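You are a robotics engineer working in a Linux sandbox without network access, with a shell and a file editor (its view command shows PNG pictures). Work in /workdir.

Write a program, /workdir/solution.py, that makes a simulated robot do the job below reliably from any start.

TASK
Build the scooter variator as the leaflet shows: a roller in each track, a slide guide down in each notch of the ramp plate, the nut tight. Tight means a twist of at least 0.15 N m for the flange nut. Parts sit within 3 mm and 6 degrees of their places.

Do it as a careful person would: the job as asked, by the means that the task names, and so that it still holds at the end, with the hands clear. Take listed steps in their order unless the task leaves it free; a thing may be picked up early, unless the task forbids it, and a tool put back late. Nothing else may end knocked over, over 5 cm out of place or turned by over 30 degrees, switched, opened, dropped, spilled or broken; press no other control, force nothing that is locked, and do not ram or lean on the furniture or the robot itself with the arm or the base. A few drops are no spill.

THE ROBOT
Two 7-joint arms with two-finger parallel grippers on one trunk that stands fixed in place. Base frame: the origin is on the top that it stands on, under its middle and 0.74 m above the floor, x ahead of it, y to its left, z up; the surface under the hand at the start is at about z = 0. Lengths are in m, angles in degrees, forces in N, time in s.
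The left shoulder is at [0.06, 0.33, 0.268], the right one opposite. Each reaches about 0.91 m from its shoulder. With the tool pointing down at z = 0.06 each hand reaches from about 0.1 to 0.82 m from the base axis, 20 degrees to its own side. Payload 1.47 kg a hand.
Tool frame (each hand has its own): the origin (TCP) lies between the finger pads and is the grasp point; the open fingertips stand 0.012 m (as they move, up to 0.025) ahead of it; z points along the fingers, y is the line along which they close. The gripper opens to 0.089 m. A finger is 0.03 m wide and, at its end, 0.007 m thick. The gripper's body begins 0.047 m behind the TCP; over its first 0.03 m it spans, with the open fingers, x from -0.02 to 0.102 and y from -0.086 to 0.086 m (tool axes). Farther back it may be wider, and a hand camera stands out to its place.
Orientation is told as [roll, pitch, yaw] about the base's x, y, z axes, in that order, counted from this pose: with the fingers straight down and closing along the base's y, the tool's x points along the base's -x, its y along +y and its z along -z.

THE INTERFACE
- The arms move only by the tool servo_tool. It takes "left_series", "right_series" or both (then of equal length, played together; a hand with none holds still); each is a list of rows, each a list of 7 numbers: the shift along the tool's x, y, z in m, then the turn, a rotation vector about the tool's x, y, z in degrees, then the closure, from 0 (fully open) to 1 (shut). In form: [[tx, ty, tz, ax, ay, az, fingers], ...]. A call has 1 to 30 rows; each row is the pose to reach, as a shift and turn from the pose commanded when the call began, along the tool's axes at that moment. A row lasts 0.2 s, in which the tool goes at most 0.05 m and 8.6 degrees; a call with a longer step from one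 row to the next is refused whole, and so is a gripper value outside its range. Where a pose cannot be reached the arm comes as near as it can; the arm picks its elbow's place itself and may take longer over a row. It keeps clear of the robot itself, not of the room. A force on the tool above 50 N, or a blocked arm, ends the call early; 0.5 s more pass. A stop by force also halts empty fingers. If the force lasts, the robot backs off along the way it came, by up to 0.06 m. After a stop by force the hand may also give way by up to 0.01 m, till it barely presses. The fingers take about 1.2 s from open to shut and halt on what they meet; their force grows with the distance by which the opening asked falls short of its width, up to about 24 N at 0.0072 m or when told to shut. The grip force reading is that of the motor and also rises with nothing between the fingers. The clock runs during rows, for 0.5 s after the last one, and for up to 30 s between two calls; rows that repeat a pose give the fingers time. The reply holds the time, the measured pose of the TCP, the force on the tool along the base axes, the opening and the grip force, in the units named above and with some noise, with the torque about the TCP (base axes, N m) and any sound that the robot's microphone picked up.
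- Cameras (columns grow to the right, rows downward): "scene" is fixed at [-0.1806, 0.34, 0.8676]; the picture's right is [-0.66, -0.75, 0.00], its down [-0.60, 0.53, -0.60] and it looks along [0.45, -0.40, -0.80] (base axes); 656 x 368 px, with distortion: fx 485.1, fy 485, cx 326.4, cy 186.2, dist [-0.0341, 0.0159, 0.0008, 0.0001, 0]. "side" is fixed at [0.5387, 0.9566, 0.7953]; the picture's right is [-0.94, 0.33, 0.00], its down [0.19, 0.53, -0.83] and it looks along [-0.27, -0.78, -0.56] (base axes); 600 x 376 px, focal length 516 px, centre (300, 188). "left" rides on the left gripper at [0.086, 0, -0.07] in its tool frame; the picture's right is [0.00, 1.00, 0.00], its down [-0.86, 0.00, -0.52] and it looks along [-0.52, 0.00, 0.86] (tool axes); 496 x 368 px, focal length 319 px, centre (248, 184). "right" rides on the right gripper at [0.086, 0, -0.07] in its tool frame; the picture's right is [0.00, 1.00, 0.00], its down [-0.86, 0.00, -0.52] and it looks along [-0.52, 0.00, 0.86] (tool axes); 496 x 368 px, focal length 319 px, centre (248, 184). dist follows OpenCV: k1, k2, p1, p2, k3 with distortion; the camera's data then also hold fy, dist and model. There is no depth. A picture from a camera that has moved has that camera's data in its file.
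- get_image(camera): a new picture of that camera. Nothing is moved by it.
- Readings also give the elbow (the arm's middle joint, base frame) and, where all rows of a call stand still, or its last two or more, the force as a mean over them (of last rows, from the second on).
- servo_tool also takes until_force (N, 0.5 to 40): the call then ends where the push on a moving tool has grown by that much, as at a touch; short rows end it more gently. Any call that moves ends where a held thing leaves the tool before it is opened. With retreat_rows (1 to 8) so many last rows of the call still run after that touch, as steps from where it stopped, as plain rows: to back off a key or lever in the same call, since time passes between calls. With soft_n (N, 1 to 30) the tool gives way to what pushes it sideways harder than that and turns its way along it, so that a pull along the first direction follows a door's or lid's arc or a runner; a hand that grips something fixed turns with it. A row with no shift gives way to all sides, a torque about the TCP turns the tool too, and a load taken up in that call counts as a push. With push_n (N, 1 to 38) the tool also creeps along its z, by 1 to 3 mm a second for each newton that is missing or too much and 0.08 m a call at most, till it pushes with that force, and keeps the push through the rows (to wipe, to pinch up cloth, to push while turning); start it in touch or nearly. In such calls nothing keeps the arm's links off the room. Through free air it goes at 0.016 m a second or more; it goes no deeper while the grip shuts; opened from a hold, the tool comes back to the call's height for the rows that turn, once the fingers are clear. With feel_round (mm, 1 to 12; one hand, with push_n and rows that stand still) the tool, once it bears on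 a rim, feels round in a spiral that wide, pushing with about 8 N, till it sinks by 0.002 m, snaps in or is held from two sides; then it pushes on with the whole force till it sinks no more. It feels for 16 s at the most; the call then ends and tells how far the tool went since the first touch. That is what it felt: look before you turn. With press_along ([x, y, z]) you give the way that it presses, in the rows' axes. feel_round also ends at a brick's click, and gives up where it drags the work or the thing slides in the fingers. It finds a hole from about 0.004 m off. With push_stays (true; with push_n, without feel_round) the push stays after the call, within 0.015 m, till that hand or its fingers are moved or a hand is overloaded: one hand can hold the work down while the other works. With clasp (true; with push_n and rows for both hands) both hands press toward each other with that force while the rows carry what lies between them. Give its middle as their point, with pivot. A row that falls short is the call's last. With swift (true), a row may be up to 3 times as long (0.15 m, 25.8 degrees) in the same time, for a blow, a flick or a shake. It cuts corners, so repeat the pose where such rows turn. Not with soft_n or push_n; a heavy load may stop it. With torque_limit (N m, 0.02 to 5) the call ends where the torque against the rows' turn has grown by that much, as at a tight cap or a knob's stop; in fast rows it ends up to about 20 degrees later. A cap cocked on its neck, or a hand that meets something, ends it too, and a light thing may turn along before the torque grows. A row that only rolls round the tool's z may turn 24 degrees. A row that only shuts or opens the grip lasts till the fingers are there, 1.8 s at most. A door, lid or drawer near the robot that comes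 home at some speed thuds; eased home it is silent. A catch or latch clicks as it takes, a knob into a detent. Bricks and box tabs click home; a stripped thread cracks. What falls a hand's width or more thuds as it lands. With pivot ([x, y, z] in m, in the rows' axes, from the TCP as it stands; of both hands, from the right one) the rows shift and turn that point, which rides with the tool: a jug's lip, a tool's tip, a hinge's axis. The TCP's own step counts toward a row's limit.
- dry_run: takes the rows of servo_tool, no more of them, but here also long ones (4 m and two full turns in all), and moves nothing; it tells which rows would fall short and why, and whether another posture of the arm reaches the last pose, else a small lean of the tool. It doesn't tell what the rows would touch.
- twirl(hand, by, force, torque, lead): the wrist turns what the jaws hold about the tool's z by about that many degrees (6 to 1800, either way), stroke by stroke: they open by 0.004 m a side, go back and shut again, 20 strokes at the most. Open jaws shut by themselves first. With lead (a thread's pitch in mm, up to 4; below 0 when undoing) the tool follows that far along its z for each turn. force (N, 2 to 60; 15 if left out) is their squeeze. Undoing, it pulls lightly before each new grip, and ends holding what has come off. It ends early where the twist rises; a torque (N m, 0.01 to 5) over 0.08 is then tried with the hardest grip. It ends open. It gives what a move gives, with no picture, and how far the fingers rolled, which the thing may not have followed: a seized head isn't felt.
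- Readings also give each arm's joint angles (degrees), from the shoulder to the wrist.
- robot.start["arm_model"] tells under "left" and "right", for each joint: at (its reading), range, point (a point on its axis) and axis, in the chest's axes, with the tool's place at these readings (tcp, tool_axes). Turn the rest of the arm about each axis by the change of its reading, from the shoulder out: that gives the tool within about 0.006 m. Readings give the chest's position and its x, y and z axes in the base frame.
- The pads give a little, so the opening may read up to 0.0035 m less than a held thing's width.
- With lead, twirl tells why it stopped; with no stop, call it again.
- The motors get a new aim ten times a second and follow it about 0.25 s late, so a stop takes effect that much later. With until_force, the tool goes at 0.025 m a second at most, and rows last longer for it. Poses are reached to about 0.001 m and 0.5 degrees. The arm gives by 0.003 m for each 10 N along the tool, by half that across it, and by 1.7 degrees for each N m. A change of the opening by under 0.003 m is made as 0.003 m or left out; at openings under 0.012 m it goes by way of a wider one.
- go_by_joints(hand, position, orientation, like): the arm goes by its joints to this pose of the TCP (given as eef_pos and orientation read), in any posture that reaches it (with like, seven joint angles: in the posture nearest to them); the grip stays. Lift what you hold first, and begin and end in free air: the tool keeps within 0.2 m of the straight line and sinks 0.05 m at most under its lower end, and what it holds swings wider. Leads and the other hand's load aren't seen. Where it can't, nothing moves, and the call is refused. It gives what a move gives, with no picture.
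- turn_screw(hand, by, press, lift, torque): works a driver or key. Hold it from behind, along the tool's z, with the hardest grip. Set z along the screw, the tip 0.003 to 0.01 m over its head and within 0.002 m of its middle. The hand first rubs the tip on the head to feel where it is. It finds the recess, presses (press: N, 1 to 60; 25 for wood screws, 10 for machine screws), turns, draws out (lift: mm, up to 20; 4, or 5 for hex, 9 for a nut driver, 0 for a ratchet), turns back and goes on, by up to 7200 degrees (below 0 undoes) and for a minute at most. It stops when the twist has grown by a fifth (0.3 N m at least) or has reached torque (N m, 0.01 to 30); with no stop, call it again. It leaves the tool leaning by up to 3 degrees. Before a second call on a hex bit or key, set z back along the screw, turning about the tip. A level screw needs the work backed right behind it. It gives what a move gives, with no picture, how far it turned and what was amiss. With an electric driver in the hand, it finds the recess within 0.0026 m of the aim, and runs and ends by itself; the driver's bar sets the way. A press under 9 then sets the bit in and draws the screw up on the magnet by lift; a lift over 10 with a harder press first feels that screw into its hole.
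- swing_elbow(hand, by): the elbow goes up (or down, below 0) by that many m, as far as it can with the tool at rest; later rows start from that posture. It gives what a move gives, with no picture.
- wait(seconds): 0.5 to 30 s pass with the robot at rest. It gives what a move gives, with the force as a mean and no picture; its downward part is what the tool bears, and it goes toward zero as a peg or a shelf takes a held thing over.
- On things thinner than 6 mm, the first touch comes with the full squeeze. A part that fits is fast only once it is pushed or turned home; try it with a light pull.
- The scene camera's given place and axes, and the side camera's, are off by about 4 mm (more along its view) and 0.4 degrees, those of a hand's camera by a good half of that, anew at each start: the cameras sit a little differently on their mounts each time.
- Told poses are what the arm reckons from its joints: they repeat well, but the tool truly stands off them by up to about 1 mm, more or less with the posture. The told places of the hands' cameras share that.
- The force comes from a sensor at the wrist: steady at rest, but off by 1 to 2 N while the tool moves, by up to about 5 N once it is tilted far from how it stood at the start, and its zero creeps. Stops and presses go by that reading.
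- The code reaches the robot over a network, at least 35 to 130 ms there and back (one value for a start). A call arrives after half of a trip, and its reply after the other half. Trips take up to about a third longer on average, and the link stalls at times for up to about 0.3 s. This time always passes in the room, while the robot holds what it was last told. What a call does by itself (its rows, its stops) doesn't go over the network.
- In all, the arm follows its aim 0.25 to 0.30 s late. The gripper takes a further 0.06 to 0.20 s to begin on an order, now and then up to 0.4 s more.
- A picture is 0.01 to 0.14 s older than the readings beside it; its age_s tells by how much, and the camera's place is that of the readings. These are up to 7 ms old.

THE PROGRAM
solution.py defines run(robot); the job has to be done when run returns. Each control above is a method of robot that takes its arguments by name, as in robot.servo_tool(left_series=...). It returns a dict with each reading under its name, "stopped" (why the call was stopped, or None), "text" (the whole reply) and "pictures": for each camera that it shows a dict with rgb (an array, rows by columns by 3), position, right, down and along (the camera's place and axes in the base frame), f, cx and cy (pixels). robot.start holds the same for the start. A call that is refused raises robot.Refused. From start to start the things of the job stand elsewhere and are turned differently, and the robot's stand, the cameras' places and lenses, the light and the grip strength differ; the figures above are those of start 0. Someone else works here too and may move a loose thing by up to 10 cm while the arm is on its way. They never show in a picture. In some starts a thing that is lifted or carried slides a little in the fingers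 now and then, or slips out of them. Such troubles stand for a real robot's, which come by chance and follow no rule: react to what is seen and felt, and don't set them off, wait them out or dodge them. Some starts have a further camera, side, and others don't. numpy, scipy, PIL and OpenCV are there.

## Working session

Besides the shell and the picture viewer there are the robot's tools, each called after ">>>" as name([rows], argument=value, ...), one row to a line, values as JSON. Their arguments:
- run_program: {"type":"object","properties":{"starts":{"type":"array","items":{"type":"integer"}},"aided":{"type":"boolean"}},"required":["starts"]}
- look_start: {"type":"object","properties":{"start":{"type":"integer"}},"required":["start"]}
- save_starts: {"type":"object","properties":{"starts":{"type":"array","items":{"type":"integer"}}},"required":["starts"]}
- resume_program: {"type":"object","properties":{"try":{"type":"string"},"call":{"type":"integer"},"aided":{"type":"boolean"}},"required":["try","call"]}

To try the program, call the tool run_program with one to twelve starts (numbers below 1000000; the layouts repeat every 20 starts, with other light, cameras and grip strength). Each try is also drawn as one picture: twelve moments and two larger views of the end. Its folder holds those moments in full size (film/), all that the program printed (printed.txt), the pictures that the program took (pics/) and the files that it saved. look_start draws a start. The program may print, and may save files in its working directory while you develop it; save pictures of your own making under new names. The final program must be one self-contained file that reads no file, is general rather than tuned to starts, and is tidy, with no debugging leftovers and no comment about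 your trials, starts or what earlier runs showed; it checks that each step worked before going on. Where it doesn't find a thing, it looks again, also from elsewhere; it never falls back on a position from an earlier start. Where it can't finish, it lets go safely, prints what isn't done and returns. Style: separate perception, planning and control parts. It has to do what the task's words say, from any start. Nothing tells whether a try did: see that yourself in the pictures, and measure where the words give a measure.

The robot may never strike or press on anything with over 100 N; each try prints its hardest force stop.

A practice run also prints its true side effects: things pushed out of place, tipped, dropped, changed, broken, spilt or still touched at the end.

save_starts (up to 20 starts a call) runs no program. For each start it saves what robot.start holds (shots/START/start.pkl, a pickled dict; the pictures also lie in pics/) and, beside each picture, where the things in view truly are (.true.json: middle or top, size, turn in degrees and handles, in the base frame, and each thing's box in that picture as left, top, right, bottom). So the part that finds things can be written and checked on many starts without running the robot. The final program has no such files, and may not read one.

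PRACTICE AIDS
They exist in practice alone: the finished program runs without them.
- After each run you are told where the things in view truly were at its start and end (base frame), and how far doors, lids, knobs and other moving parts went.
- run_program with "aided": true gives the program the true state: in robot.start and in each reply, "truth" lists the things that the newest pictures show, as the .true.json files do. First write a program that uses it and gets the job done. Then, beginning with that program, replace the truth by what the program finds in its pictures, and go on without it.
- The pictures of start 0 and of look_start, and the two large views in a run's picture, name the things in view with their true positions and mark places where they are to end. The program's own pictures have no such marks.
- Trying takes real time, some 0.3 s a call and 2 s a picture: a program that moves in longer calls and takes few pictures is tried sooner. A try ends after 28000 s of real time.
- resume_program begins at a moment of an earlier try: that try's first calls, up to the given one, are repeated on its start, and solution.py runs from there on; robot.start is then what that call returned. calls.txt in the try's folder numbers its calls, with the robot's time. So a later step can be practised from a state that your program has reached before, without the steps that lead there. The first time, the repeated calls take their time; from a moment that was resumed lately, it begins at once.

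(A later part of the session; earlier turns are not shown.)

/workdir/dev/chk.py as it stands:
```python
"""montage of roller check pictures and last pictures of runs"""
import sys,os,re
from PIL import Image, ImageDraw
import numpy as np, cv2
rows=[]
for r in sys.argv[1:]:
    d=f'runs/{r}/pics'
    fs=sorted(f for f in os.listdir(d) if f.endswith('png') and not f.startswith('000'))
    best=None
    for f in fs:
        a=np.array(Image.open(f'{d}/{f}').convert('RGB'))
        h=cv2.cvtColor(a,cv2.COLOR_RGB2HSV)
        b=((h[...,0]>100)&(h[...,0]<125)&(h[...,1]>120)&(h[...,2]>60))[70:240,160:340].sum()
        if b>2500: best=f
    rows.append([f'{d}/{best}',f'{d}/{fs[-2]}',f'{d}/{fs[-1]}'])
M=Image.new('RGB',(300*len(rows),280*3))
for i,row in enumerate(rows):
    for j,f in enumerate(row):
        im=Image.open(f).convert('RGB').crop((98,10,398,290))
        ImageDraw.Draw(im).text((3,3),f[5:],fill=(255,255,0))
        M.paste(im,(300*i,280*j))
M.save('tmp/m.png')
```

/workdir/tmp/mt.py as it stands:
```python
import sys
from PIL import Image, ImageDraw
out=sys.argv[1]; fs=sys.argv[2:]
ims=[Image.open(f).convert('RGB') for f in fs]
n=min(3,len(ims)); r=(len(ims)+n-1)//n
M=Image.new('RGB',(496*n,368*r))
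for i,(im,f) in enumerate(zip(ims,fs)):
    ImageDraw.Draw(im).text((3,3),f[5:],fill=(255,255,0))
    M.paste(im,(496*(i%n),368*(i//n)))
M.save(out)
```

View /workdir/tmp/m.png

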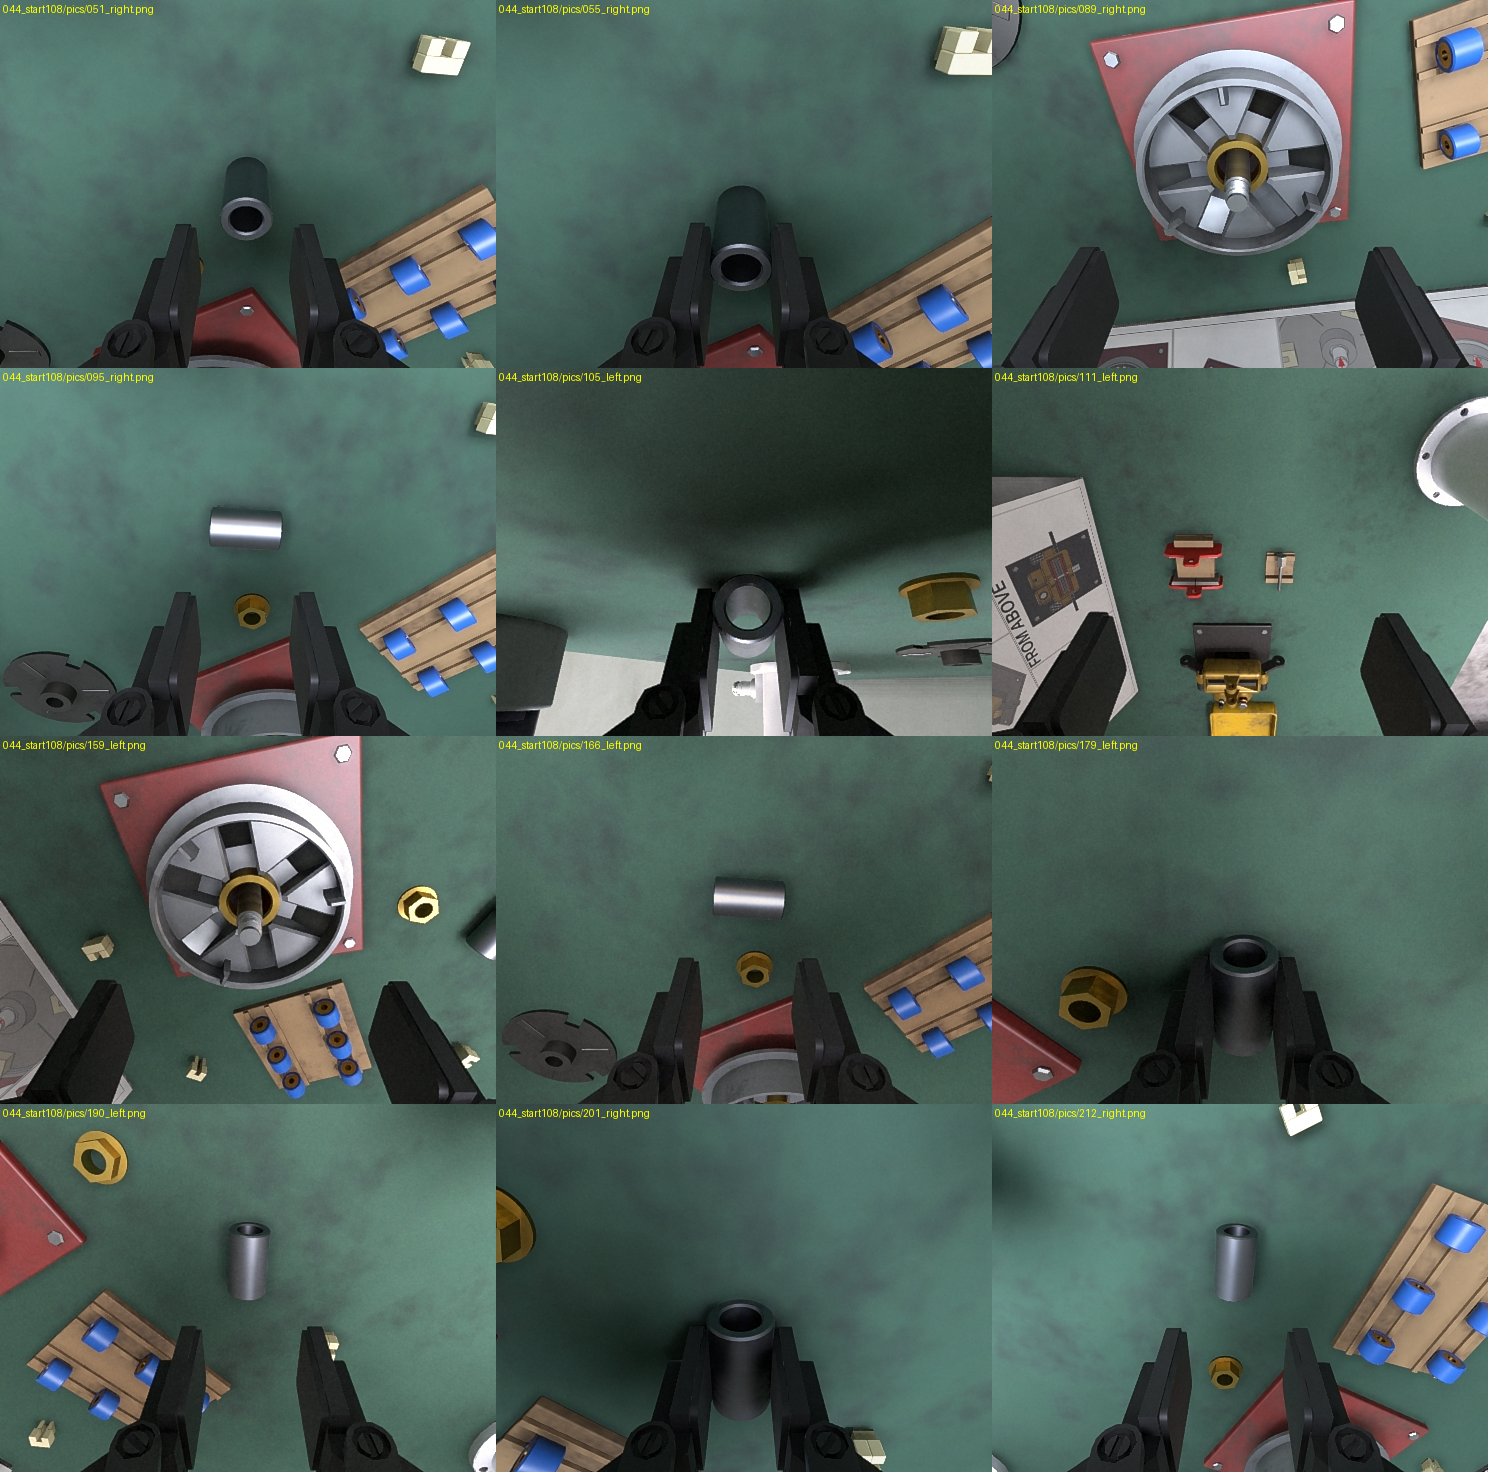

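```bash
cd /workdir && R=runs/044_start108/pics; python3 tmp/mt.py tmp/m.png $R/212_right.png $R/215_left.png $R/282_left.png $R/284_left.png $R/292_right.png $R/305_left.png; cat dev/src/8_job.py
```

```text
@dataclass
class WayIn:
    """How a part goes down into its seat."""
    entry: float   # height of its underside as it starts
    lowest: float  # height of the fingertips at the end
    force: float   # that ends the way down before
    slack: float   # how far over its seat it may be let go


WAYS_IN = {SLEEVE: WayIn(0.079, 0.046, 6, 0.022), ROLLER: WayIn(0.061, 0.0485, 8, 0.009),
           PLATE: WayIn(0.079, 0.053, 6, 0.0015), GUIDE: WayIn(0.061, 0.0555, 10, 0.004),
           NUT: WayIn(0.079, 0.070, 4, 0.0095)}
NUT_TORQUE, NUT_LEAD = 0.3, 1.25
PATIENCE = 10  # setbacks in a row, with no part built in between

# (x, y, z, yaw) of the left hand as it looks over the table; the right hand mirrors them.
LOOKOUTS = ([(0.33, 0.32, 0.32, 90), (0.33, 0.14, 0.32, 0), (0.31, 0.22, 0.32, -145), (0.33, 0.36, 0.32, -110)],
            [(0.30, 0.42, 0.32, 150), (0.28, 0.10, 0.30, 60), (0.33, 0.10, 0.32, -50), (0.36, 0.30, 0.32, -20),
             (0.26, 0.50, 0.32, 175)])


class Job:
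    """The steps of the leaflet."""

    def __init__(self, robot):
        self.arms = [Arm(robot, hand, lambda: self.bench.obstacles()) for hand in ("left", "right")]
        self.arms[0].partner, self.arms[1].partner = self.arms[::-1]
        self.bench = Bench([arm.chain.shoulder for arm in self.arms])
        self.pulley = {}  # as each arm sees it
        self.stock_known, self.setbacks = False, 0
        self.troubles = (Setback, robot.Refused, ValueError, IndexError)  # the last two from pictures that show nothing

    def run(self):
        while self.bench.next_kind() and self.setbacks < PATIENCE:
            try:
                if self.stock_known:
                    self.build(self.bench.next_kind())
                    self.setbacks = 0
                    for arm in self.arms:
                        arm.shunned.clear()
                else:
                    self.take_stock()
                    self.stock_known = True
            except self.troubles as trouble:
                print(f"Setback: {trouble}.")
                self.stock_known, self.setbacks = False, self.setbacks + 1
                for arm in self.arms:
                    arm.shun_errand()

    def end(self):
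        """Lets go, takes the hands clear, and tells what is left to do."""
        for step, arm in itertools.product((self.empty_hand, Arm.let_go, Arm.park), self.arms):
            try:
                step(arm)
            except self.troubles as trouble:
                print(f"Trouble in clearing the {arm.hand} hand: {trouble}.")
        missing = [f"{len(self.bench.open_seats(kind))} x {kind.name}" for kind in KINDS if self.bench.open_seats(kind)]
        print(f"Not done: {', '.join(missing)}." if missing else "The variator is built and its nut is tight.")

    # ---- looking about ----

    def take_stock(self):
        """Finds out anew where everything is."""
        for arm in self.arms:
            self.empty_hand(arm)
        wide = {arm: self.look_over_table(arm) for arm in self.arms}
        if len(self.pulley) < 2:
            self.calibrate(wide)
            self.bench.map_table(sum(wide.values(), []))
            return
        arm, kind = self.arms[self.setbacks % 2], self.bench.next_kind()
        close = self.look_into_pulley(arm, 4)
        self.bench.check_seats(close, self.pulley[arm], GUIDE if kind is NUT else kind)
        if kind is GUIDE and len(self.bench.open_seats(GUIDE)) == len(GUIDE.seats):
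            self.bench.check_seats(close, self.pulley[arm], PLATE)
        self.bench.map_table(sum(wide.values(), []))
        self.bench.search_pulley(close, self.pulley[arm], self.bench.next_kind())

    def look_over_table(self, arm):
        """Wide views; after a setback that comes back, from more places."""
        side, views = arm.chain.side, []
        for x, y, z, yaw in sum(LOOKOUTS[:1 + (self.setbacks > 1)], []):
            lookout = Pose.tool(x, side * y, z, side * yaw)
            if arm.planner.posture([lookout], arm.hand_balls())[0] > 0.005 and not arm.shuns(lookout):
                arm.bring(lookout)
                arm.fingers(FULL_OPENING)
                views.append(arm.look())
        return views

    def look_into_pulley(self, arm, count):
        """Close views from so many of the pulley's four sides, beginning with the nearest."""
        centre = self.bench.pulley.p
        facing = azimuth(centre - arm.chain.shoulder) + 180
        turnings, views = [-135, -45, 45, 135], []
        if wrap(arm.aim.yaw - facing) > 0:
            turnings.reverse()
        if count == 2 and abs(wrap(arm.aim.yaw - facing)) < 90:
            turnings = turnings[1:]
        for turning in turnings[:count]:
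            arm.bring(Pose.tool(*centre[:2], 0.135, facing + turning))
            views.append(arm.look())
        return views

    def calibrate(self, wide):
        """Finds the pulley in the wide views, then measures it and each camera's seat on its hand from close by."""
        everything = sum(wide.values(), [])
        pulley, score = find_pulley(everything)
        if score < 0.22:
            raise Setback("the pulley isn't in sight")
        self.bench.pulley = pulley
        self.bench.map_walls(everything)
        for arm in self.arms:
            views = self.look_into_pulley(arm, 4)
            pulley, score, mount = calibrate(views, self.bench.pulley)
            if score < 0.38:
                raise Setback("the pulley doesn't show clearly")
            arm.mount = mount
            self.pulley[arm] = self.bench.pulley = face_ribs(views, pulley)
            for view in wide[arm]:
                view.camera = view.told @ mount

    def seats(self, arm, kind):
        return {i: self.pulley[arm] @ kind.seats[i] for i in self.bench.open_seats(kind)}

    # ---- taking a part ----

    def fetch(self, kind):
        """Gets a part of this kind into a hand, the right way up.  Returns the arm."""
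        parts = [part for part in self.bench.loose if part.kind is kind]
        if not parts:
            self.bench.doubted.clear()
            raise Setback(f"no {kind.name} is in sight")
        part = max(parts, key=lambda part: part.score + self.bench.in_pulley(part.pose.p))
        self.bench.loose.remove(part)
        for _ in range(6):
            part, grasp = self.examine(part)
            if grasp:
                self.take(grasp, part)
                grasp.arm.held = as_seated(grasp.arm.pose, Part(kind, grasp.arm.pose @ grasp.arm.held.pose))
                return grasp.arm
            grasp = plan_turn(self.arms, part, self.bench.obstacles())
            if grasp is None:
                raise Setback(f"no hand can take the {kind.name}")
            self.hover(grasp, part)
            self.take(grasp, part)
            part = self.set_aside(grasp.arm, grasp.turning)
        raise Setback(f"the {kind.name} won't stand the right way up")

    def examine(self, part):
        """Looks at the part from close by, till two views agree on it.

        Returns it as seen, and a grasp with the hand just over it or None.
        """
        kind, views, yaws, misses = part.kind, [], [], 0
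        hiding = [post(self.bench.pulley.p, 0.056, 0.06)]
        self.bench.doubted.append(part)
        for _ in range(7):
            grasp = plan_grasp(self.arms, part, {arm: self.seats(arm, kind) for arm in self.arms}, hiding)
            if len(views) > 1 and (grasp is None or is_over(grasp)):
                self.bench.doubted.pop()
                return part, grasp
            if grasp and views:
                arm = grasp.arm
                self.hover(grasp, part)
            else:
                plan = (plan_look([grasp.arm], part, hiding, yaws + [grasp.tool.yaw]) if grasp
                        else plan_look(self.arms, part, hiding, yaws))
                if plan is None:
                    raise Setback(f"no hand gets near the {kind.name}")
                arm, tool, joints = plan
                arm.bring(tool, joints)
                arm.fingers(kind.width + 2 * FINGER_PLAY)
            view, floor = arm.look(self.bench.assembly(self.pulley[arm])), self.bench.floor(kind, part.pose.p)
            yaws.append(arm.aim.yaw)
            found = identify(views[:1] + [view], kind, part.pose.p, floor)
            seen = settle(view, found, floor)
            faint = kind is SLEEVE or self.bench.in_pulley(seen.pose.p)
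            if min(found.score, seen.score) > (0.25 if faint else 0.35):
                part, views = seen, views + [view]
            elif misses:
                raise Setback(f"the {kind.name} isn't where it was seen")
            else:
                views, misses = [], 1
        raise Setback(f"the {kind.name} doesn't look the same twice")

    def hover(self, grasp, part):
        """Brings the open fingers just over the part."""
        arm = grasp.arm
        arm.bring(carry_pose(grasp.tool, in_hand(grasp.tool, part)), grasp.joints)
        arm.fingers(grasp.width + 2 * grasp.play)
        if arm.move(over(grasp, part, 0.02), until_force=8):
            raise Setback(f"something is in the way over the {part.kind.name}")

    def straddle(self, grasp, part):
        """From just over the part: brings the open fingers down on both sides of it."""
        arm = grasp.arm
        arm.fingers(grasp.width + 2 * grasp.play)
        arm.move(over(grasp, part, 0.007))
        if arm.move(grasp.tool, until_force=6) and arm.pose.p[2] > grasp.tool.p[2] + 0.003:
            raise Setback(f"the fingers met something by the {part.kind.name}")

    def take(self, grasp, part):
        """From just over the part: grips it and lifts it."""
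        arm, tool, kind = grasp.arm, grasp.tool, part.kind
        self.straddle(grasp, part)
        arm.fingers(0)
        least = 0.82 * grasp.width if grasp.to_build else 0.7 * min(grasp.width, kind.width)
        if not least < arm.width < grasp.width + 0.0035:
            arm.fingers(grasp.width + 2 * grasp.play)
            raise Setback(f"the fingers missed the {kind.name}")
        arm.held = in_hand(arm.pose, part)
        arm.held.pose.p[1] = in_hand(tool, part).pose.p[1]
        arm.held = refit_held(arm.look(self.bench.assembly(self.pulley[arm])), arm.held, arm.pose, lifted=False)
        if arm.move(arm.aim.raised(0.02), until_force=15) and arm.width > 0.005:
            arm.release(0.01)
            raise Setback(f"the {kind.name} is stuck")
        arm.move(carry_pose(arm.aim, arm.held))
        arm.check_hold()

    def set_aside(self, arm, turning=0.0):
        """Lays what the hand holds on a free spot of the table, turned by so much about the closing line."""
        held = arm.held
        plan = plan_set_down(arm, held, arm.aim.R @ turn(turning, "y"), self.bench.free_spots(arm.aim.p))
        if plan is None:
            raise Setback(f"there is no room to put the {held.kind.name} down")
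        tool, joints = plan
        arm.bring(carry_pose(tool, held), joints)
        arm.move(tool.raised(0.02))
        arm.move(tool, until_force=4)
        arm.check_hold()
        part = Part(held.kind, arm.pose @ held.pose)
        arm.release(0.01)
        return part

    def empty_hand(self, arm):
        if arm.held and arm.width > 0.005:
            arm.rise(carry_pose(arm.aim, arm.held).p[2])
            self.set_aside(arm)
        arm.held = None

    # ---- building it in ----

    def build(self, kind):
        """Puts one part of this kind in its place, and makes sure of it."""
        arm, index = (self.reach_unfinished(), 0) if self.bench.unfinished else self.put_in(kind)
        if kind is PLATE:
            self.square(arm)
        if kind is NUT:
            self.tighten(arm)
        arm.release()
        completes_set = len(kind.seats) > 1 and self.bench.open_seats(kind) == [index]
        views = self.look_into_pulley(arm, 4 if completes_set else 2)
        if not self.bench.check_seats(views, self.pulley[arm], kind, None if completes_set else [index]):
            raise Setback(f"a {kind.name} doesn't sit in its place")

    def put_in(self, kind):
        """Fetches a part and lowers it into a seat.  Returns the arm that holds it there, and the seat's index."""
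        arm = self.fetch(kind)
        seating = plan_seat(arm, arm.held, self.seats(arm, kind))
        if seating is None:
            raise Setback(f"the {kind.name} can't be brought to its place")
        self.lower(arm, seating)
        return arm, seating.index

    def reach_unfinished(self):
        """Brings open fingers round the part that is on the shaft already.  Returns their arm."""
        part, self.bench.unfinished = self.bench.unfinished, None
        grasp = plan_grasp(self.arms, part, {arm: self.seats(arm, part.kind) for arm in self.arms}, [TABLE])
        if grasp is None:
            raise Setback(f"no hand can take the {part.kind.name} on the shaft")
        self.hover(grasp, part)
        self.straddle(grasp, part)
        return grasp.arm

    def lower(self, arm, seating):
        """Brings the held part over its seat and down into it."""
        kind, way = arm.held.kind, WAYS_IN[arm.held.kind]
        tool = seating.pose @ arm.held.pose.inverse()
        bottom = way.lowest + finger_reach(kind.width)

        def is_down():
            arm.check_hold()
            return (arm.pose @ arm.held.pose).p[2] < seating.pose.p[2] + way.slack

        for spiral in (2, 3, 4):
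            arm.travel(carry_pose(tool, arm.held, max(CARRY_HEIGHT, way.entry + 0.02)), seating.joints)
            arm.move(carry_pose(tool, arm.held, way.entry + 0.008))
            arm.check_hold()
            tool = self.line_up(arm, seating.pose)
            arm.move(carry_pose(tool, arm.held, way.entry), until_force=8)
            arm.true_up(tool)
            stop = arm.move(arm.aim.at_height(bottom), 0.002, way.force)
            if is_down() or not stop:
                return
            arm.feel_round(spiral)
            if is_down():
                arm.rise(bottom)
                return
            arm.rise(carry_pose(arm.aim, arm.held).p[2])
        raise Setback(f"the {kind.name} doesn't go down into its place")

    def line_up(self, arm, seat):
        """The tool pose that puts the held part in the seat, by one picture that shows both."""
        view, kind = arm.look(), arm.held.kind
        held = arm.held = refit_held(view, arm.held, arm.pose, lifted=True)
        view = view.behind([(kind.shape, arm.pose @ held.pose)])
        sideways = 0.001 * np.eye(3)[:2]
        built = self.bench.assembly(self.pulley[arm])[1:]
        pulley = refine([view.behind(built)], PULLEY, self.pulley[arm], freedoms(sideways, [0.1 * UP]))[0]
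        if kind is GUIDE:
            nominal = pulley @ PLATE.seats[0]
            plate = refine([view.behind([(PULLEY, pulley)])], PLATE.shape, nominal, freedoms(sideways, [2 * UP]))[0]
            pulley = Pose.level(*plate.p[:2], 0, pulley.yaw + np.clip(wrap(plate.yaw - nominal.yaw), -1, 1))
        return pulley @ self.pulley[arm].inverse() @ seat @ held.pose.inverse()

    def square(self, arm):
        """Turns the plate on the shaft till each rib stands in the middle of its notch."""
        seat = self.pulley[arm] @ PLATE.seats[0]
        arm.fingers(0)
        for _ in range(3):
            plate = refit_seated([arm.look(self.bench.assembly(self.pulley[arm]))], PLATE, seat)
            askew = wrap(plate.pose.yaw - seat.yaw)
            if abs(askew) < 0.6 or plate.score < 0.27:
                return
            arm.move(Pose(arm.aim.p, turn(-askew) @ arm.aim.R))

    def tighten(self, arm):
        """Runs the nut down the shaft till the twist has risen to its tightening torque."""
        arm.held = None
        for _ in range(5):
            stop = arm.twirl(1080, NUT_TORQUE, NUT_LEAD)
            if stop and "torque asked" in stop:
                return
        arm.release()
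        raise Setback("the nut doesn't come tight")


def run(robot):
    job = Job(robot)
    try:
        job.run()
    finally:
        job.end()
```

View /workdir/tmp/m.png

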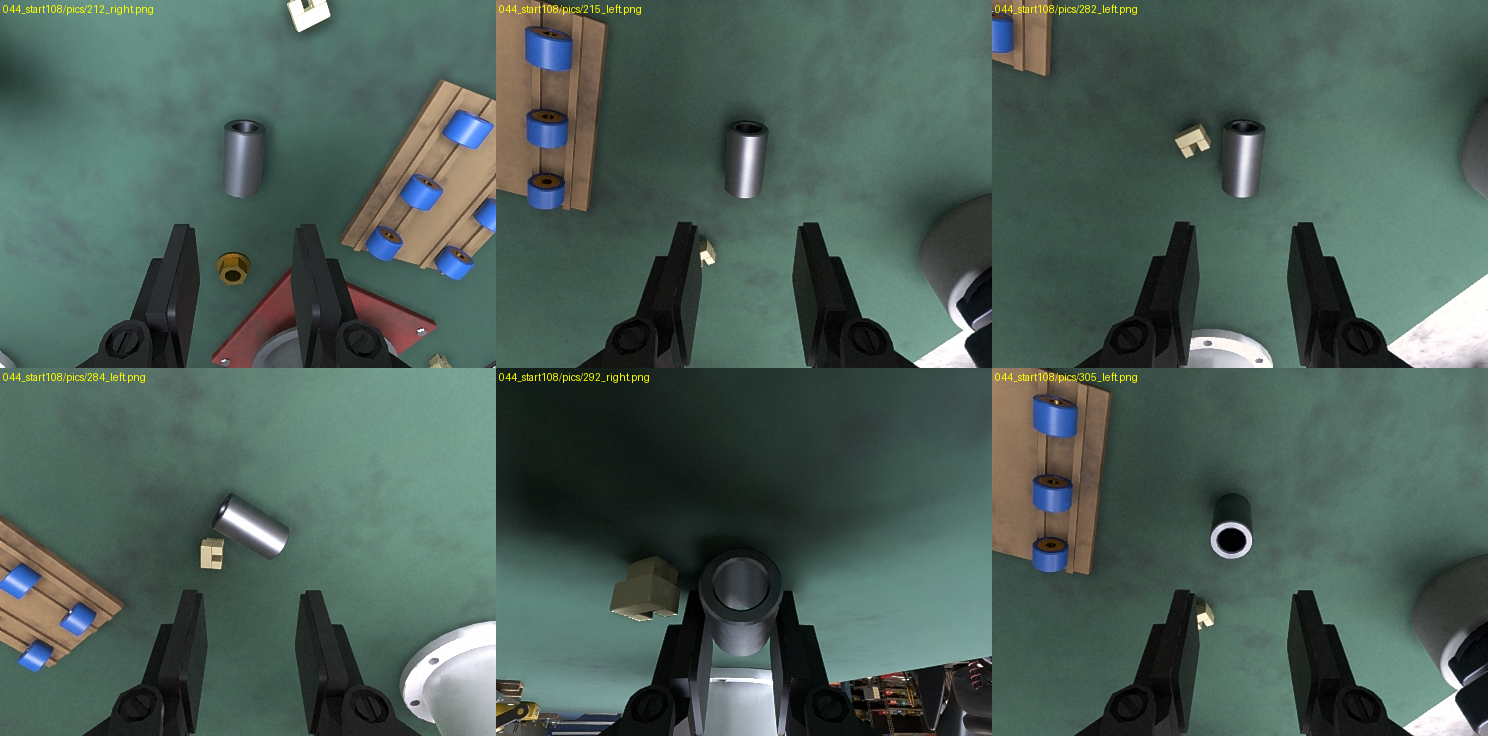

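>>> run_program(starts=[111,112,114,115,116,117,119])

```text
start 111: the program ran to its end; ended at 825 s after 410 calls; force stops 0; side effects: none; picture: runs/045_start111/film.png
truly, at the start (base frame, m): steel sleeve middle [0.467, -0.15, 0.021], turned -88.0 degrees; roller weight middle [0.312, 0.201, 0.016], turned 18.0 degrees; roller weight middle [0.326, 0.159, 0.016], turned 18.0 degrees; roller weight middle [0.339, 0.117, 0.016], turned 18.0 degrees; roller weight middle [0.367, 0.218, 0.016], turned -162.0 degrees; roller weight middle [0.38, 0.176, 0.016], turned -162.0 degrees; roller weight middle [0.394, 0.134, 0.016], turned -162.0 degrees; ramp plate middle [0.344, -0.287, 0.007], turned 97.0 degrees; slide guide middle [0.485, 0.182, 0.009], turned -129.0 degrees; slide guide middle [0.187, 0.081, 0.009], turned 88.0 degrees; slide guide middle [0.26, 0.253, 0.009], turned 105.0 degrees; flange nut middle [0.222, -0.085, 0.006], turned 138.0 degrees; roller board middle [0.353, 0.167, 0.004], turned -72.0 degrees; leaflet middle [0.624, -0.01, 0.133], turned -90.0 degrees
truly, at the end (base frame, m): steel sleeve middle [0.355, -0.01, 0.029], turned -175.0 degrees; roller weight middle [0.332, 0.004, 0.04], turned 150.0 degrees; roller weight middle [0.356, 0.018, 0.04], turned 90.0 degrees; roller weight middle [0.331, -0.024, 0.04], turned -150.0 degrees; roller weight middle [0.355, -0.037, 0.04], turned -91.0 degrees; roller weight middle [0.379, -0.023, 0.04], turned 150.0 degrees; roller weight middle [0.379, 0.003, 0.04], turned 29.0 degrees; ramp plate middle [0.356, -0.01, 0.057], turned 179.0 degrees; slide guide middle [0.376, 0.026, 0.053], turned 60.0 degrees; slide guide middle [0.376, -0.046, 0.053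], turned -60.0 degrees; slide guide middle [0.313, -0.009, 0.053], turned -180.0 degrees; roller board middle [0.353, 0.167, 0.004], turned -72.0 degrees
The variator is built and its nut is tight.

start 112: the program ran to its end; ended at 681 s after 362 calls; force stops 0; side effects: none; picture: runs/045_start112/film.png
truly, at the start (base frame, m): steel sleeve middle [0.408, -0.286, 0.021], turned -77.0 degrees; roller weight middle [0.284, 0.243, 0.016], turned 10.0 degrees; roller weight middle [0.291, 0.2, 0.016], turned 10.0 degrees; roller weight middle [0.299, 0.156, 0.016], turned 10.0 degrees; roller weight middle [0.34, 0.253, 0.016], turned -170.0 degrees; roller weight middle [0.348, 0.209, 0.016], turned -170.0 degrees; roller weight middle [0.355, 0.166, 0.016], turned -170.0 degrees; ramp plate middle [0.208, -0.209, 0.007], turned 10.0 degrees; slide guide middle [0.237, -0.07, 0.009], turned 174.0 degrees; slide guide middle [0.361, 0.101, 0.009], turned 78.0 degrees; slide guide middle [0.469, 0.347, 0.009], turned -110.0 degrees; flange nut middle [0.312, -0.273, 0.006], turned 72.0 degrees; roller board middle [0.319, 0.205, 0.004], turned -80.0 degrees; leaflet middle [0.551, 0.045, 0.133], turned -76.0 degrees; new brake pad middle [0.395, 0.556, 0.031], turned -90.0 degrees
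truly, at the end (base frame, m): steel sleeve middle [0.355, -0.01, 0.029], turned 104.0 degrees; roller weight middle [0.379, 0.004, 0.04], turned 32.0 degrees; roller weight middle [0.331, 0.004, 0.04], turned -29.0 degrees; roller weight middle [0.331, -0.024, 0.04], turned 31.0 degrees; roller weight middle [0.355, 0.018, 0.04], turned -90.0 degrees; roller weight middle [0.379, -0.024, 0.04], turned -30.0 degrees; roller weight middle [0.355, -0.038, 0.04], turned 90.0 degrees; ramp plate middle [0.355, -0.01, 0.057], turned 60.0 degrees; slide guide middle [0.314, -0.01, 0.053], turned -180.0 degrees; slide guide middle [0.376, -0.046, 0.053], turned -60.0 degrees; slide guide middle [0.376, 0.026, 0.053], turned 60.0 degrees; flange nut middle [0.355, -0.01, 0.07], turned 110.0 degrees; roller board middle [0.319, 0.205, 0.004], turned -80.0 degrees; new brake pad middle [0.395, 0.556, 0.031], turned -90.0 degrees; pad stand middle [0.395, 0.58, 0.01], turned -90.0 degrees; new brake pad middle [0.395, 0.604, 0.031], turned 90.0 degrees
The variator is built and its nut is tight.

start 114: the program ran to its end; ended at 702 s after 358 calls; force stops 0; side effects: none; picture: runs/045_start114/film.png
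truly, at the start (base frame, m): steel sleeve middle [0.416, 0.149, 0.021], turned 161.0 degrees; roller weight middle [0.24, 0.238, 0.016], turned -2.0 degrees; roller weight middle [0.239, 0.194, 0.016], turned -2.0 degrees; roller weight middle [0.237, 0.15, 0.016], turned -2.0 degrees; roller weight middle [0.297, 0.236, 0.016], turned 178.0 degrees; roller weight middle [0.296, 0.192, 0.016], turned 178.0 degrees; roller weight middle [0.294, 0.148, 0.016], turned 178.0 degrees; ramp plate middle [0.387, -0.217, 0.007], turned 60.0 degrees; slide guide middle [0.472, -0.124, 0.009], turned 30.0 degrees; slide guide middle [0.399, 0.323, 0.009], turned -47.0 degrees; slide guide middle [0.481, -0.051, 0.009], turned 175.0 degrees; flange nut middle [0.201, 0.05, 0.006], turned -73.0 degrees; leaflet middle [0.616, -0.029, 0.133], turned -94.0 degrees; roller board middle [0.267, 0.193, 0.004], turned -92.0 degrees; new brake pad middle [0.395, 0.556, 0.031], turned -90.0 degrees; pad pin middle [0.275, 0.596, 0.016], turned -88.0 degrees
truly, at the end (base frame, m): steel sleeve middle [0.355, -0.01, 0.029], turned 132.0 degrees; roller weight middle [0.379, 0.004, 0.04], turned 30.0 degrees; roller weight middle [0.356, 0.018, 0.04], turned -90.0 degrees; roller weight middle [0.355, -0.038, 0.04], turned -90.0 degrees; roller weight middle [0.379, -0.024, 0.04], turned 150.0 degrees; roller weight middle [0.331, -0.024, 0.04], turned 30.0 degrees; roller weight middle [0.331, 0.004, 0.04], turned 150.0 degrees; ramp plate middle [0.355, -0.01, 0.057], turned 59.0 degrees; slide guide middle [0.376, 0.026, 0.053], turned 60.0 degrees; slide guide middle [0.376, -0.046, 0.053], turned -60.0 degrees; slide guide middle [0.313, -0.01, 0.053], turned 179.0 degrees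; flange nut middle [0.355, -0.01, 0.07], turned -164.0 degrees; new brake pad middle [0.395, 0.556, 0.031], turned -90.0 degrees; roller board middle [0.267, 0.193, 0.004], turned -92.0 degrees; pad pin middle [0.275, 0.596, 0.016], turned -88.0 degrees; pad stand middle [0.395, 0.58, 0.01], turned -90.0 degrees
The variator is built and its nut is tight.

start 115: the program ran to its end; ended at 700 s after 378 calls; force stops 0; side effects: none; picture: runs/045_start115/film.png
truly, at the start (base frame, m): steel sleeve middle [0.235, 0.012, 0.021], turned 3.0 degrees; roller weight middle [0.31, 0.22, 0.016], turned -6.0 degrees; roller weight middle [0.306, 0.176, 0.016], turned -6.0 degrees; roller weight middle [0.301, 0.132, 0.016], turned -6.0 degrees; roller weight middle [0.367, 0.214, 0.016], turned 174.0 degrees; roller weight middle [0.363, 0.17, 0.016], turned 174.0 degrees; roller weight middle [0.358, 0.127, 0.016], turned 174.0 degrees; ramp plate middle [0.253, -0.265, 0.007], turned -156.0 degrees; slide guide middle [0.124, 0.005, 0.009], turned 67.0 degrees; slide guide middle [0.423, 0.097, 0.009], turned 123.0 degrees; slide guide middle [0.417, 0.25, 0.009], turned 81.0 degrees; flange nut middle [0.409, -0.187, 0.006], turned -64.0 degrees; roller board middle [0.334, 0.173, 0.004], turned -96.0 degrees; leaflet middle [0.593, -0.041, 0.133], turned -86.0 degrees; new brake pad middle [0.395, 0.556, 0.031], turned -90.0 degrees; pad stand middle [0.395, 0.58, 0.01], turned -90.0 degrees
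truly, at the end (base frame, m): steel sleeve middle [0.355, -0.01, 0.029], turned -58.0 degrees; roller weight middle [0.331, 0.004, 0.04], turned 150.0 degrees; roller weight middle [0.355, -0.037, 0.04], turned -90.0 degrees; roller weight middle [0.331, -0.024, 0.04], turned 30.0 degrees; roller weight middle [0.379, -0.023, 0.04], turned 150.0 degrees; roller weight middle [0.379, 0.004, 0.04], turned 30.0 degrees; roller weight middle [0.355, 0.017, 0.04], turned 89.0 degrees; ramp plate middle [0.355, -0.01, 0.057], turned 179.0 degrees; slide guide middle [0.376, -0.046, 0.053], turned -60.0 degrees; slide guide middle [0.313, -0.01, 0.053], turned 180.0 degrees; slide guide middle [0.376, 0.026, 0.053], turned 60.0 degrees; flange nut middle [0.355, -0.01, 0.07], turned -166.0 degrees; new brake pad middle [0.395, 0.556, 0.031], turned -90.0 degrees; roller board middle [0.334, 0.173, 0.004], turned -96.0 degrees; pad pin middle [0.275, 0.596, 0.016], turned -88.0 degrees; pad stand middle [0.395, 0.58, 0.01], turned -90.0 degrees
The variator is built and its nut is tight.

start 116: the program ran to its end; ended at 1055 s after 524 calls; force stops 0; side effects: none; picture: runs/045_start116/film.png
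truly, at the start (base frame, m): steel sleeve middle [0.194, 0.146, 0.021], turned 73.0 degrees; roller weight middle [0.321, 0.258, 0.016], turned -8.0 degrees; roller weight middle [0.315, 0.214, 0.016], turned -8.0 degrees; roller weight middle [0.308, 0.171, 0.016], turned -8.0 degrees; roller weight middle [0.378, 0.249, 0.016], turned 172.0 degrees; roller weight middle [0.371, 0.206, 0.016], turned 172.0 degrees; roller weight middle [0.365, 0.162, 0.016], turned 172.0 degrees; ramp plate middle [0.371, -0.301, 0.007], turned -130.0 degrees; slide guide middle [0.355, -0.193, 0.009], turned -101.0 degrees; slide guide middle [0.474, 0.202, 0.009], turned 101.0 degrees; slide guide middle [0.209, -0.085, 0.009], turned 152.0 degrees; flange nut middle [0.259, -0.137, 0.006], turned 79.0 degrees; leaflet middle [0.611, 0.082, 0.133], turned -87.0 degrees; roller board middle [0.343, 0.21, 0.004], turned -98.0 degrees; new brake pad middle [0.395, 0.556, 0.031], turned -90.0 degrees; pad stand middle [0.395, 0.58, 0.01], turned -90.0 degrees
truly, at the end (base frame, m): steel sleeve middle [0.355, -0.01, 0.029], turned 74.0 degrees; roller weight middle [0.356, -0.037, 0.04], turned -90.0 degrees; roller weight middle [0.379, 0.004, 0.04], turned 30.0 degrees; roller weight middle [0.331, -0.024, 0.04], turned -150.0 degrees; roller weight middle [0.379, -0.024, 0.04], turned -31.0 degrees; roller weight middle [0.355, 0.018, 0.04], turned -90.0 degrees; roller weight middle [0.331, 0.004, 0.04], turned -30.0 degrees; ramp plate middle [0.355, -0.009, 0.057], turned -60.0 degrees; slide guide middle [0.376, -0.046, 0.053], turned -60.0 degrees; slide guide middle [0.376, 0.026, 0.053], turned 60.0 degrees; slide guide middle [0.313, -0.009, 0.053], turned 180.0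 degrees; flange nut middle [0.355, -0.01, 0.07], turned 134.0 degrees; roller board middle [0.343, 0.21, 0.004], turned -98.0 degrees; new brake pad middle [0.395, 0.556, 0.031], turned -90.0 degrees; pad pin middle [0.275, 0.596, 0.016], turned -88.0 degrees; pad stand middle [0.395, 0.58, 0.01], turned -90.0 degrees
Setback: the sleeve isn't where it was seen.
Setback: the sleeve slipped out of the fingers.
Setback: stopped (left hand): the held thing left the tool; the commanded pose is now the measured one.
Setback: the roller isn't where it was seen.
The variator is built and its nut is tight.

start 117: the program ran to its end; ended at 1057 s after 548 calls; force stops 0; side effects: none; picture: runs/045_start117/film.png
truly, at the start (base frame, m): steel sleeve middle [0.291, 0.176, 0.021], turned -173.0 degrees; roller weight middle [0.378, 0.243, 0.016], turned -10.0 degrees; roller weight middle [0.371, 0.2, 0.016], turned -10.0 degrees; roller weight middle [0.364, 0.156, 0.016], turned -10.0 degrees; roller weight middle [0.435, 0.233, 0.016], turned 170.0 degrees; roller weight middle [0.428, 0.19, 0.016], turned 170.0 degrees; roller weight middle [0.42, 0.147, 0.016], turned 170.0 degrees; ramp plate middle [0.296, -0.234, 0.007], turned -110.0 degrees; slide guide middle [0.247, 0.091, 0.009], turned 138.0 degrees; slide guide middle [0.448, -0.1, 0.009], turned -3.0 degrees; slide guide middle [0.482, 0.067, 0.009], turned 108.0 degrees; flange nut middle [0.191, 0.09, 0.006], turned 47.0 degrees; leaflet middle [0.618, -0.002, 0.133], turned -87.0 degrees; roller board middle [0.399, 0.195, 0.004], turned -100.0 degrees; new brake pad middle [0.395, 0.556, 0.031], turned -90.0 degrees; pad stand middle [0.395, 0.58, 0.01], turned -90.0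 degrees
truly, at the end (base frame, m): steel sleeve middle [0.355, -0.01, 0.029], turned -176.0 degrees; roller weight middle [0.331, 0.004, 0.04], turned -30.0 degrees; roller weight middle [0.355, -0.037, 0.04], turned -90.0 degrees; roller weight middle [0.379, 0.004, 0.04], turned 31.0 degrees; roller weight middle [0.331, -0.023, 0.04], turned -151.0 degrees; roller weight middle [0.379, -0.024, 0.04], turned 150.0 degrees; roller weight middle [0.355, 0.018, 0.04], turned 90.0 degrees; ramp plate middle [0.355, -0.01, 0.057], turned -60.0 degrees; slide guide middle [0.376, 0.026, 0.053], turned 60.0 degrees; slide guide middle [0.376, -0.046, 0.053], turned -60.0 degrees; slide guide middle [0.314, -0.01, 0.053], turned 180.0 degrees; flange nut middle [0.355, -0.01, 0.07], turned 16.0 degrees; new brake pad middle [0.395, 0.556, 0.031], turned -90.0 degrees; roller board middle [0.399, 0.195, 0.004], turned -100.0 degrees; pad stand middle [0.395, 0.58, 0.01], turned -90.0 degrees; new brake pad middle [0.395, 0.604, 0.031], turned 90.0 degrees
Setback: the roller slipped out of the fingers.
Setback: the ramp plate slipped out of the fingers.
Setback: the ramp plate slipped out of the fingers.
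Setback: the slide guide slipped out of the fingers.
The variator is built and its nut is tight.

start 119: the program ran to its end; ended at 717 s after 368 calls; force stops 0; side effects: none; picture: runs/045_start119/film.png
truly, at the start (base frame, m): steel sleeve middle [0.107, -0.089, 0.021], turned -12.0 degrees; roller weight middle [0.169, 0.139, 0.016], turned -18.0 degrees; roller weight middle [0.155, 0.097, 0.016], turned -18.0 degrees; roller weight middle [0.141, 0.055, 0.016], turned -18.0 degrees; roller weight middle [0.223, 0.121, 0.016], turned 162.0 degrees; roller weight middle [0.209, 0.079, 0.016], turned 162.0 degrees; roller weight middle [0.196, 0.037, 0.016], turned 162.0 degrees; ramp plate middle [0.243, -0.41, 0.007], turned 133.0 degrees; slide guide middle [0.346, -0.285, 0.009], turned 34.0 degrees; slide guide middle [0.442, 0.152, 0.009], turned 2.0 degrees; slide guide middle [0.33, 0.073, 0.009], turned -29.0 degrees; flange nut middle [0.299, 0.022, 0.006], turned 90.0 degrees; leaflet middle [0.523, -0.146, 0.133], turned -99.0 degrees; roller board middle [0.182, 0.088, 0.004], turned -108.0 degrees; new brake pad middle [0.345, 0.456, 0.031], turned -90.0 degrees
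truly, at the end (base frame, m): steel sleeve middle [0.305, -0.11, 0.029], turned -67.0 degrees; roller weight middle [0.281, -0.097, 0.04], turned 150.0 degrees; roller weight middle [0.305, -0.137, 0.04], turned -90.0 degrees; roller weight middle [0.281, -0.124, 0.04], turned 30.0 degrees; roller weight middle [0.329, -0.124, 0.04], turned 150.0 degrees; roller weight middle [0.305, -0.082, 0.04], turned -91.0 degrees; roller weight middle [0.329, -0.096, 0.04], turned 30.0 degrees; ramp plate middle [0.305, -0.11, 0.057], turned 60.0 degrees; slide guide middle [0.326, -0.075, 0.053], turned 60.0 degrees; slide guide middle [0.326, -0.146, 0.053], turned -60.0 degrees; slide guide middle [0.263, -0.11, 0.053], turned 180.0 degrees; flange nut middle [0.305, -0.11, 0.07], turned 14.0 degrees; leaflet middle [0.538, -0.122, 0.133], turned -95.0 degrees; leaflet middle [0.573, 0.57, 0.133], turned -90.0 degrees; roller board middle [0.182, 0.088, 0.004], turned -108.0 degrees
The variator is built and its nut is tight.
```

```bash
cd /workdir && python3 dev/chk.py 045_start111 045_start116 045_start117 045_start119; ls runs/045_start119/film; ls runs | grep -E "start(19|39)$"
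```

```text
00_0s.png
01_23s.png
02_51s.png
03_97s.png
04_124s.png
05_156s.png
06_196s.png
07_247s.png
08_310s.png
09_430s.png
10_531s.png
11_717s.png
014_start19
029_start19
030_start19
031_start19
032_start19
```

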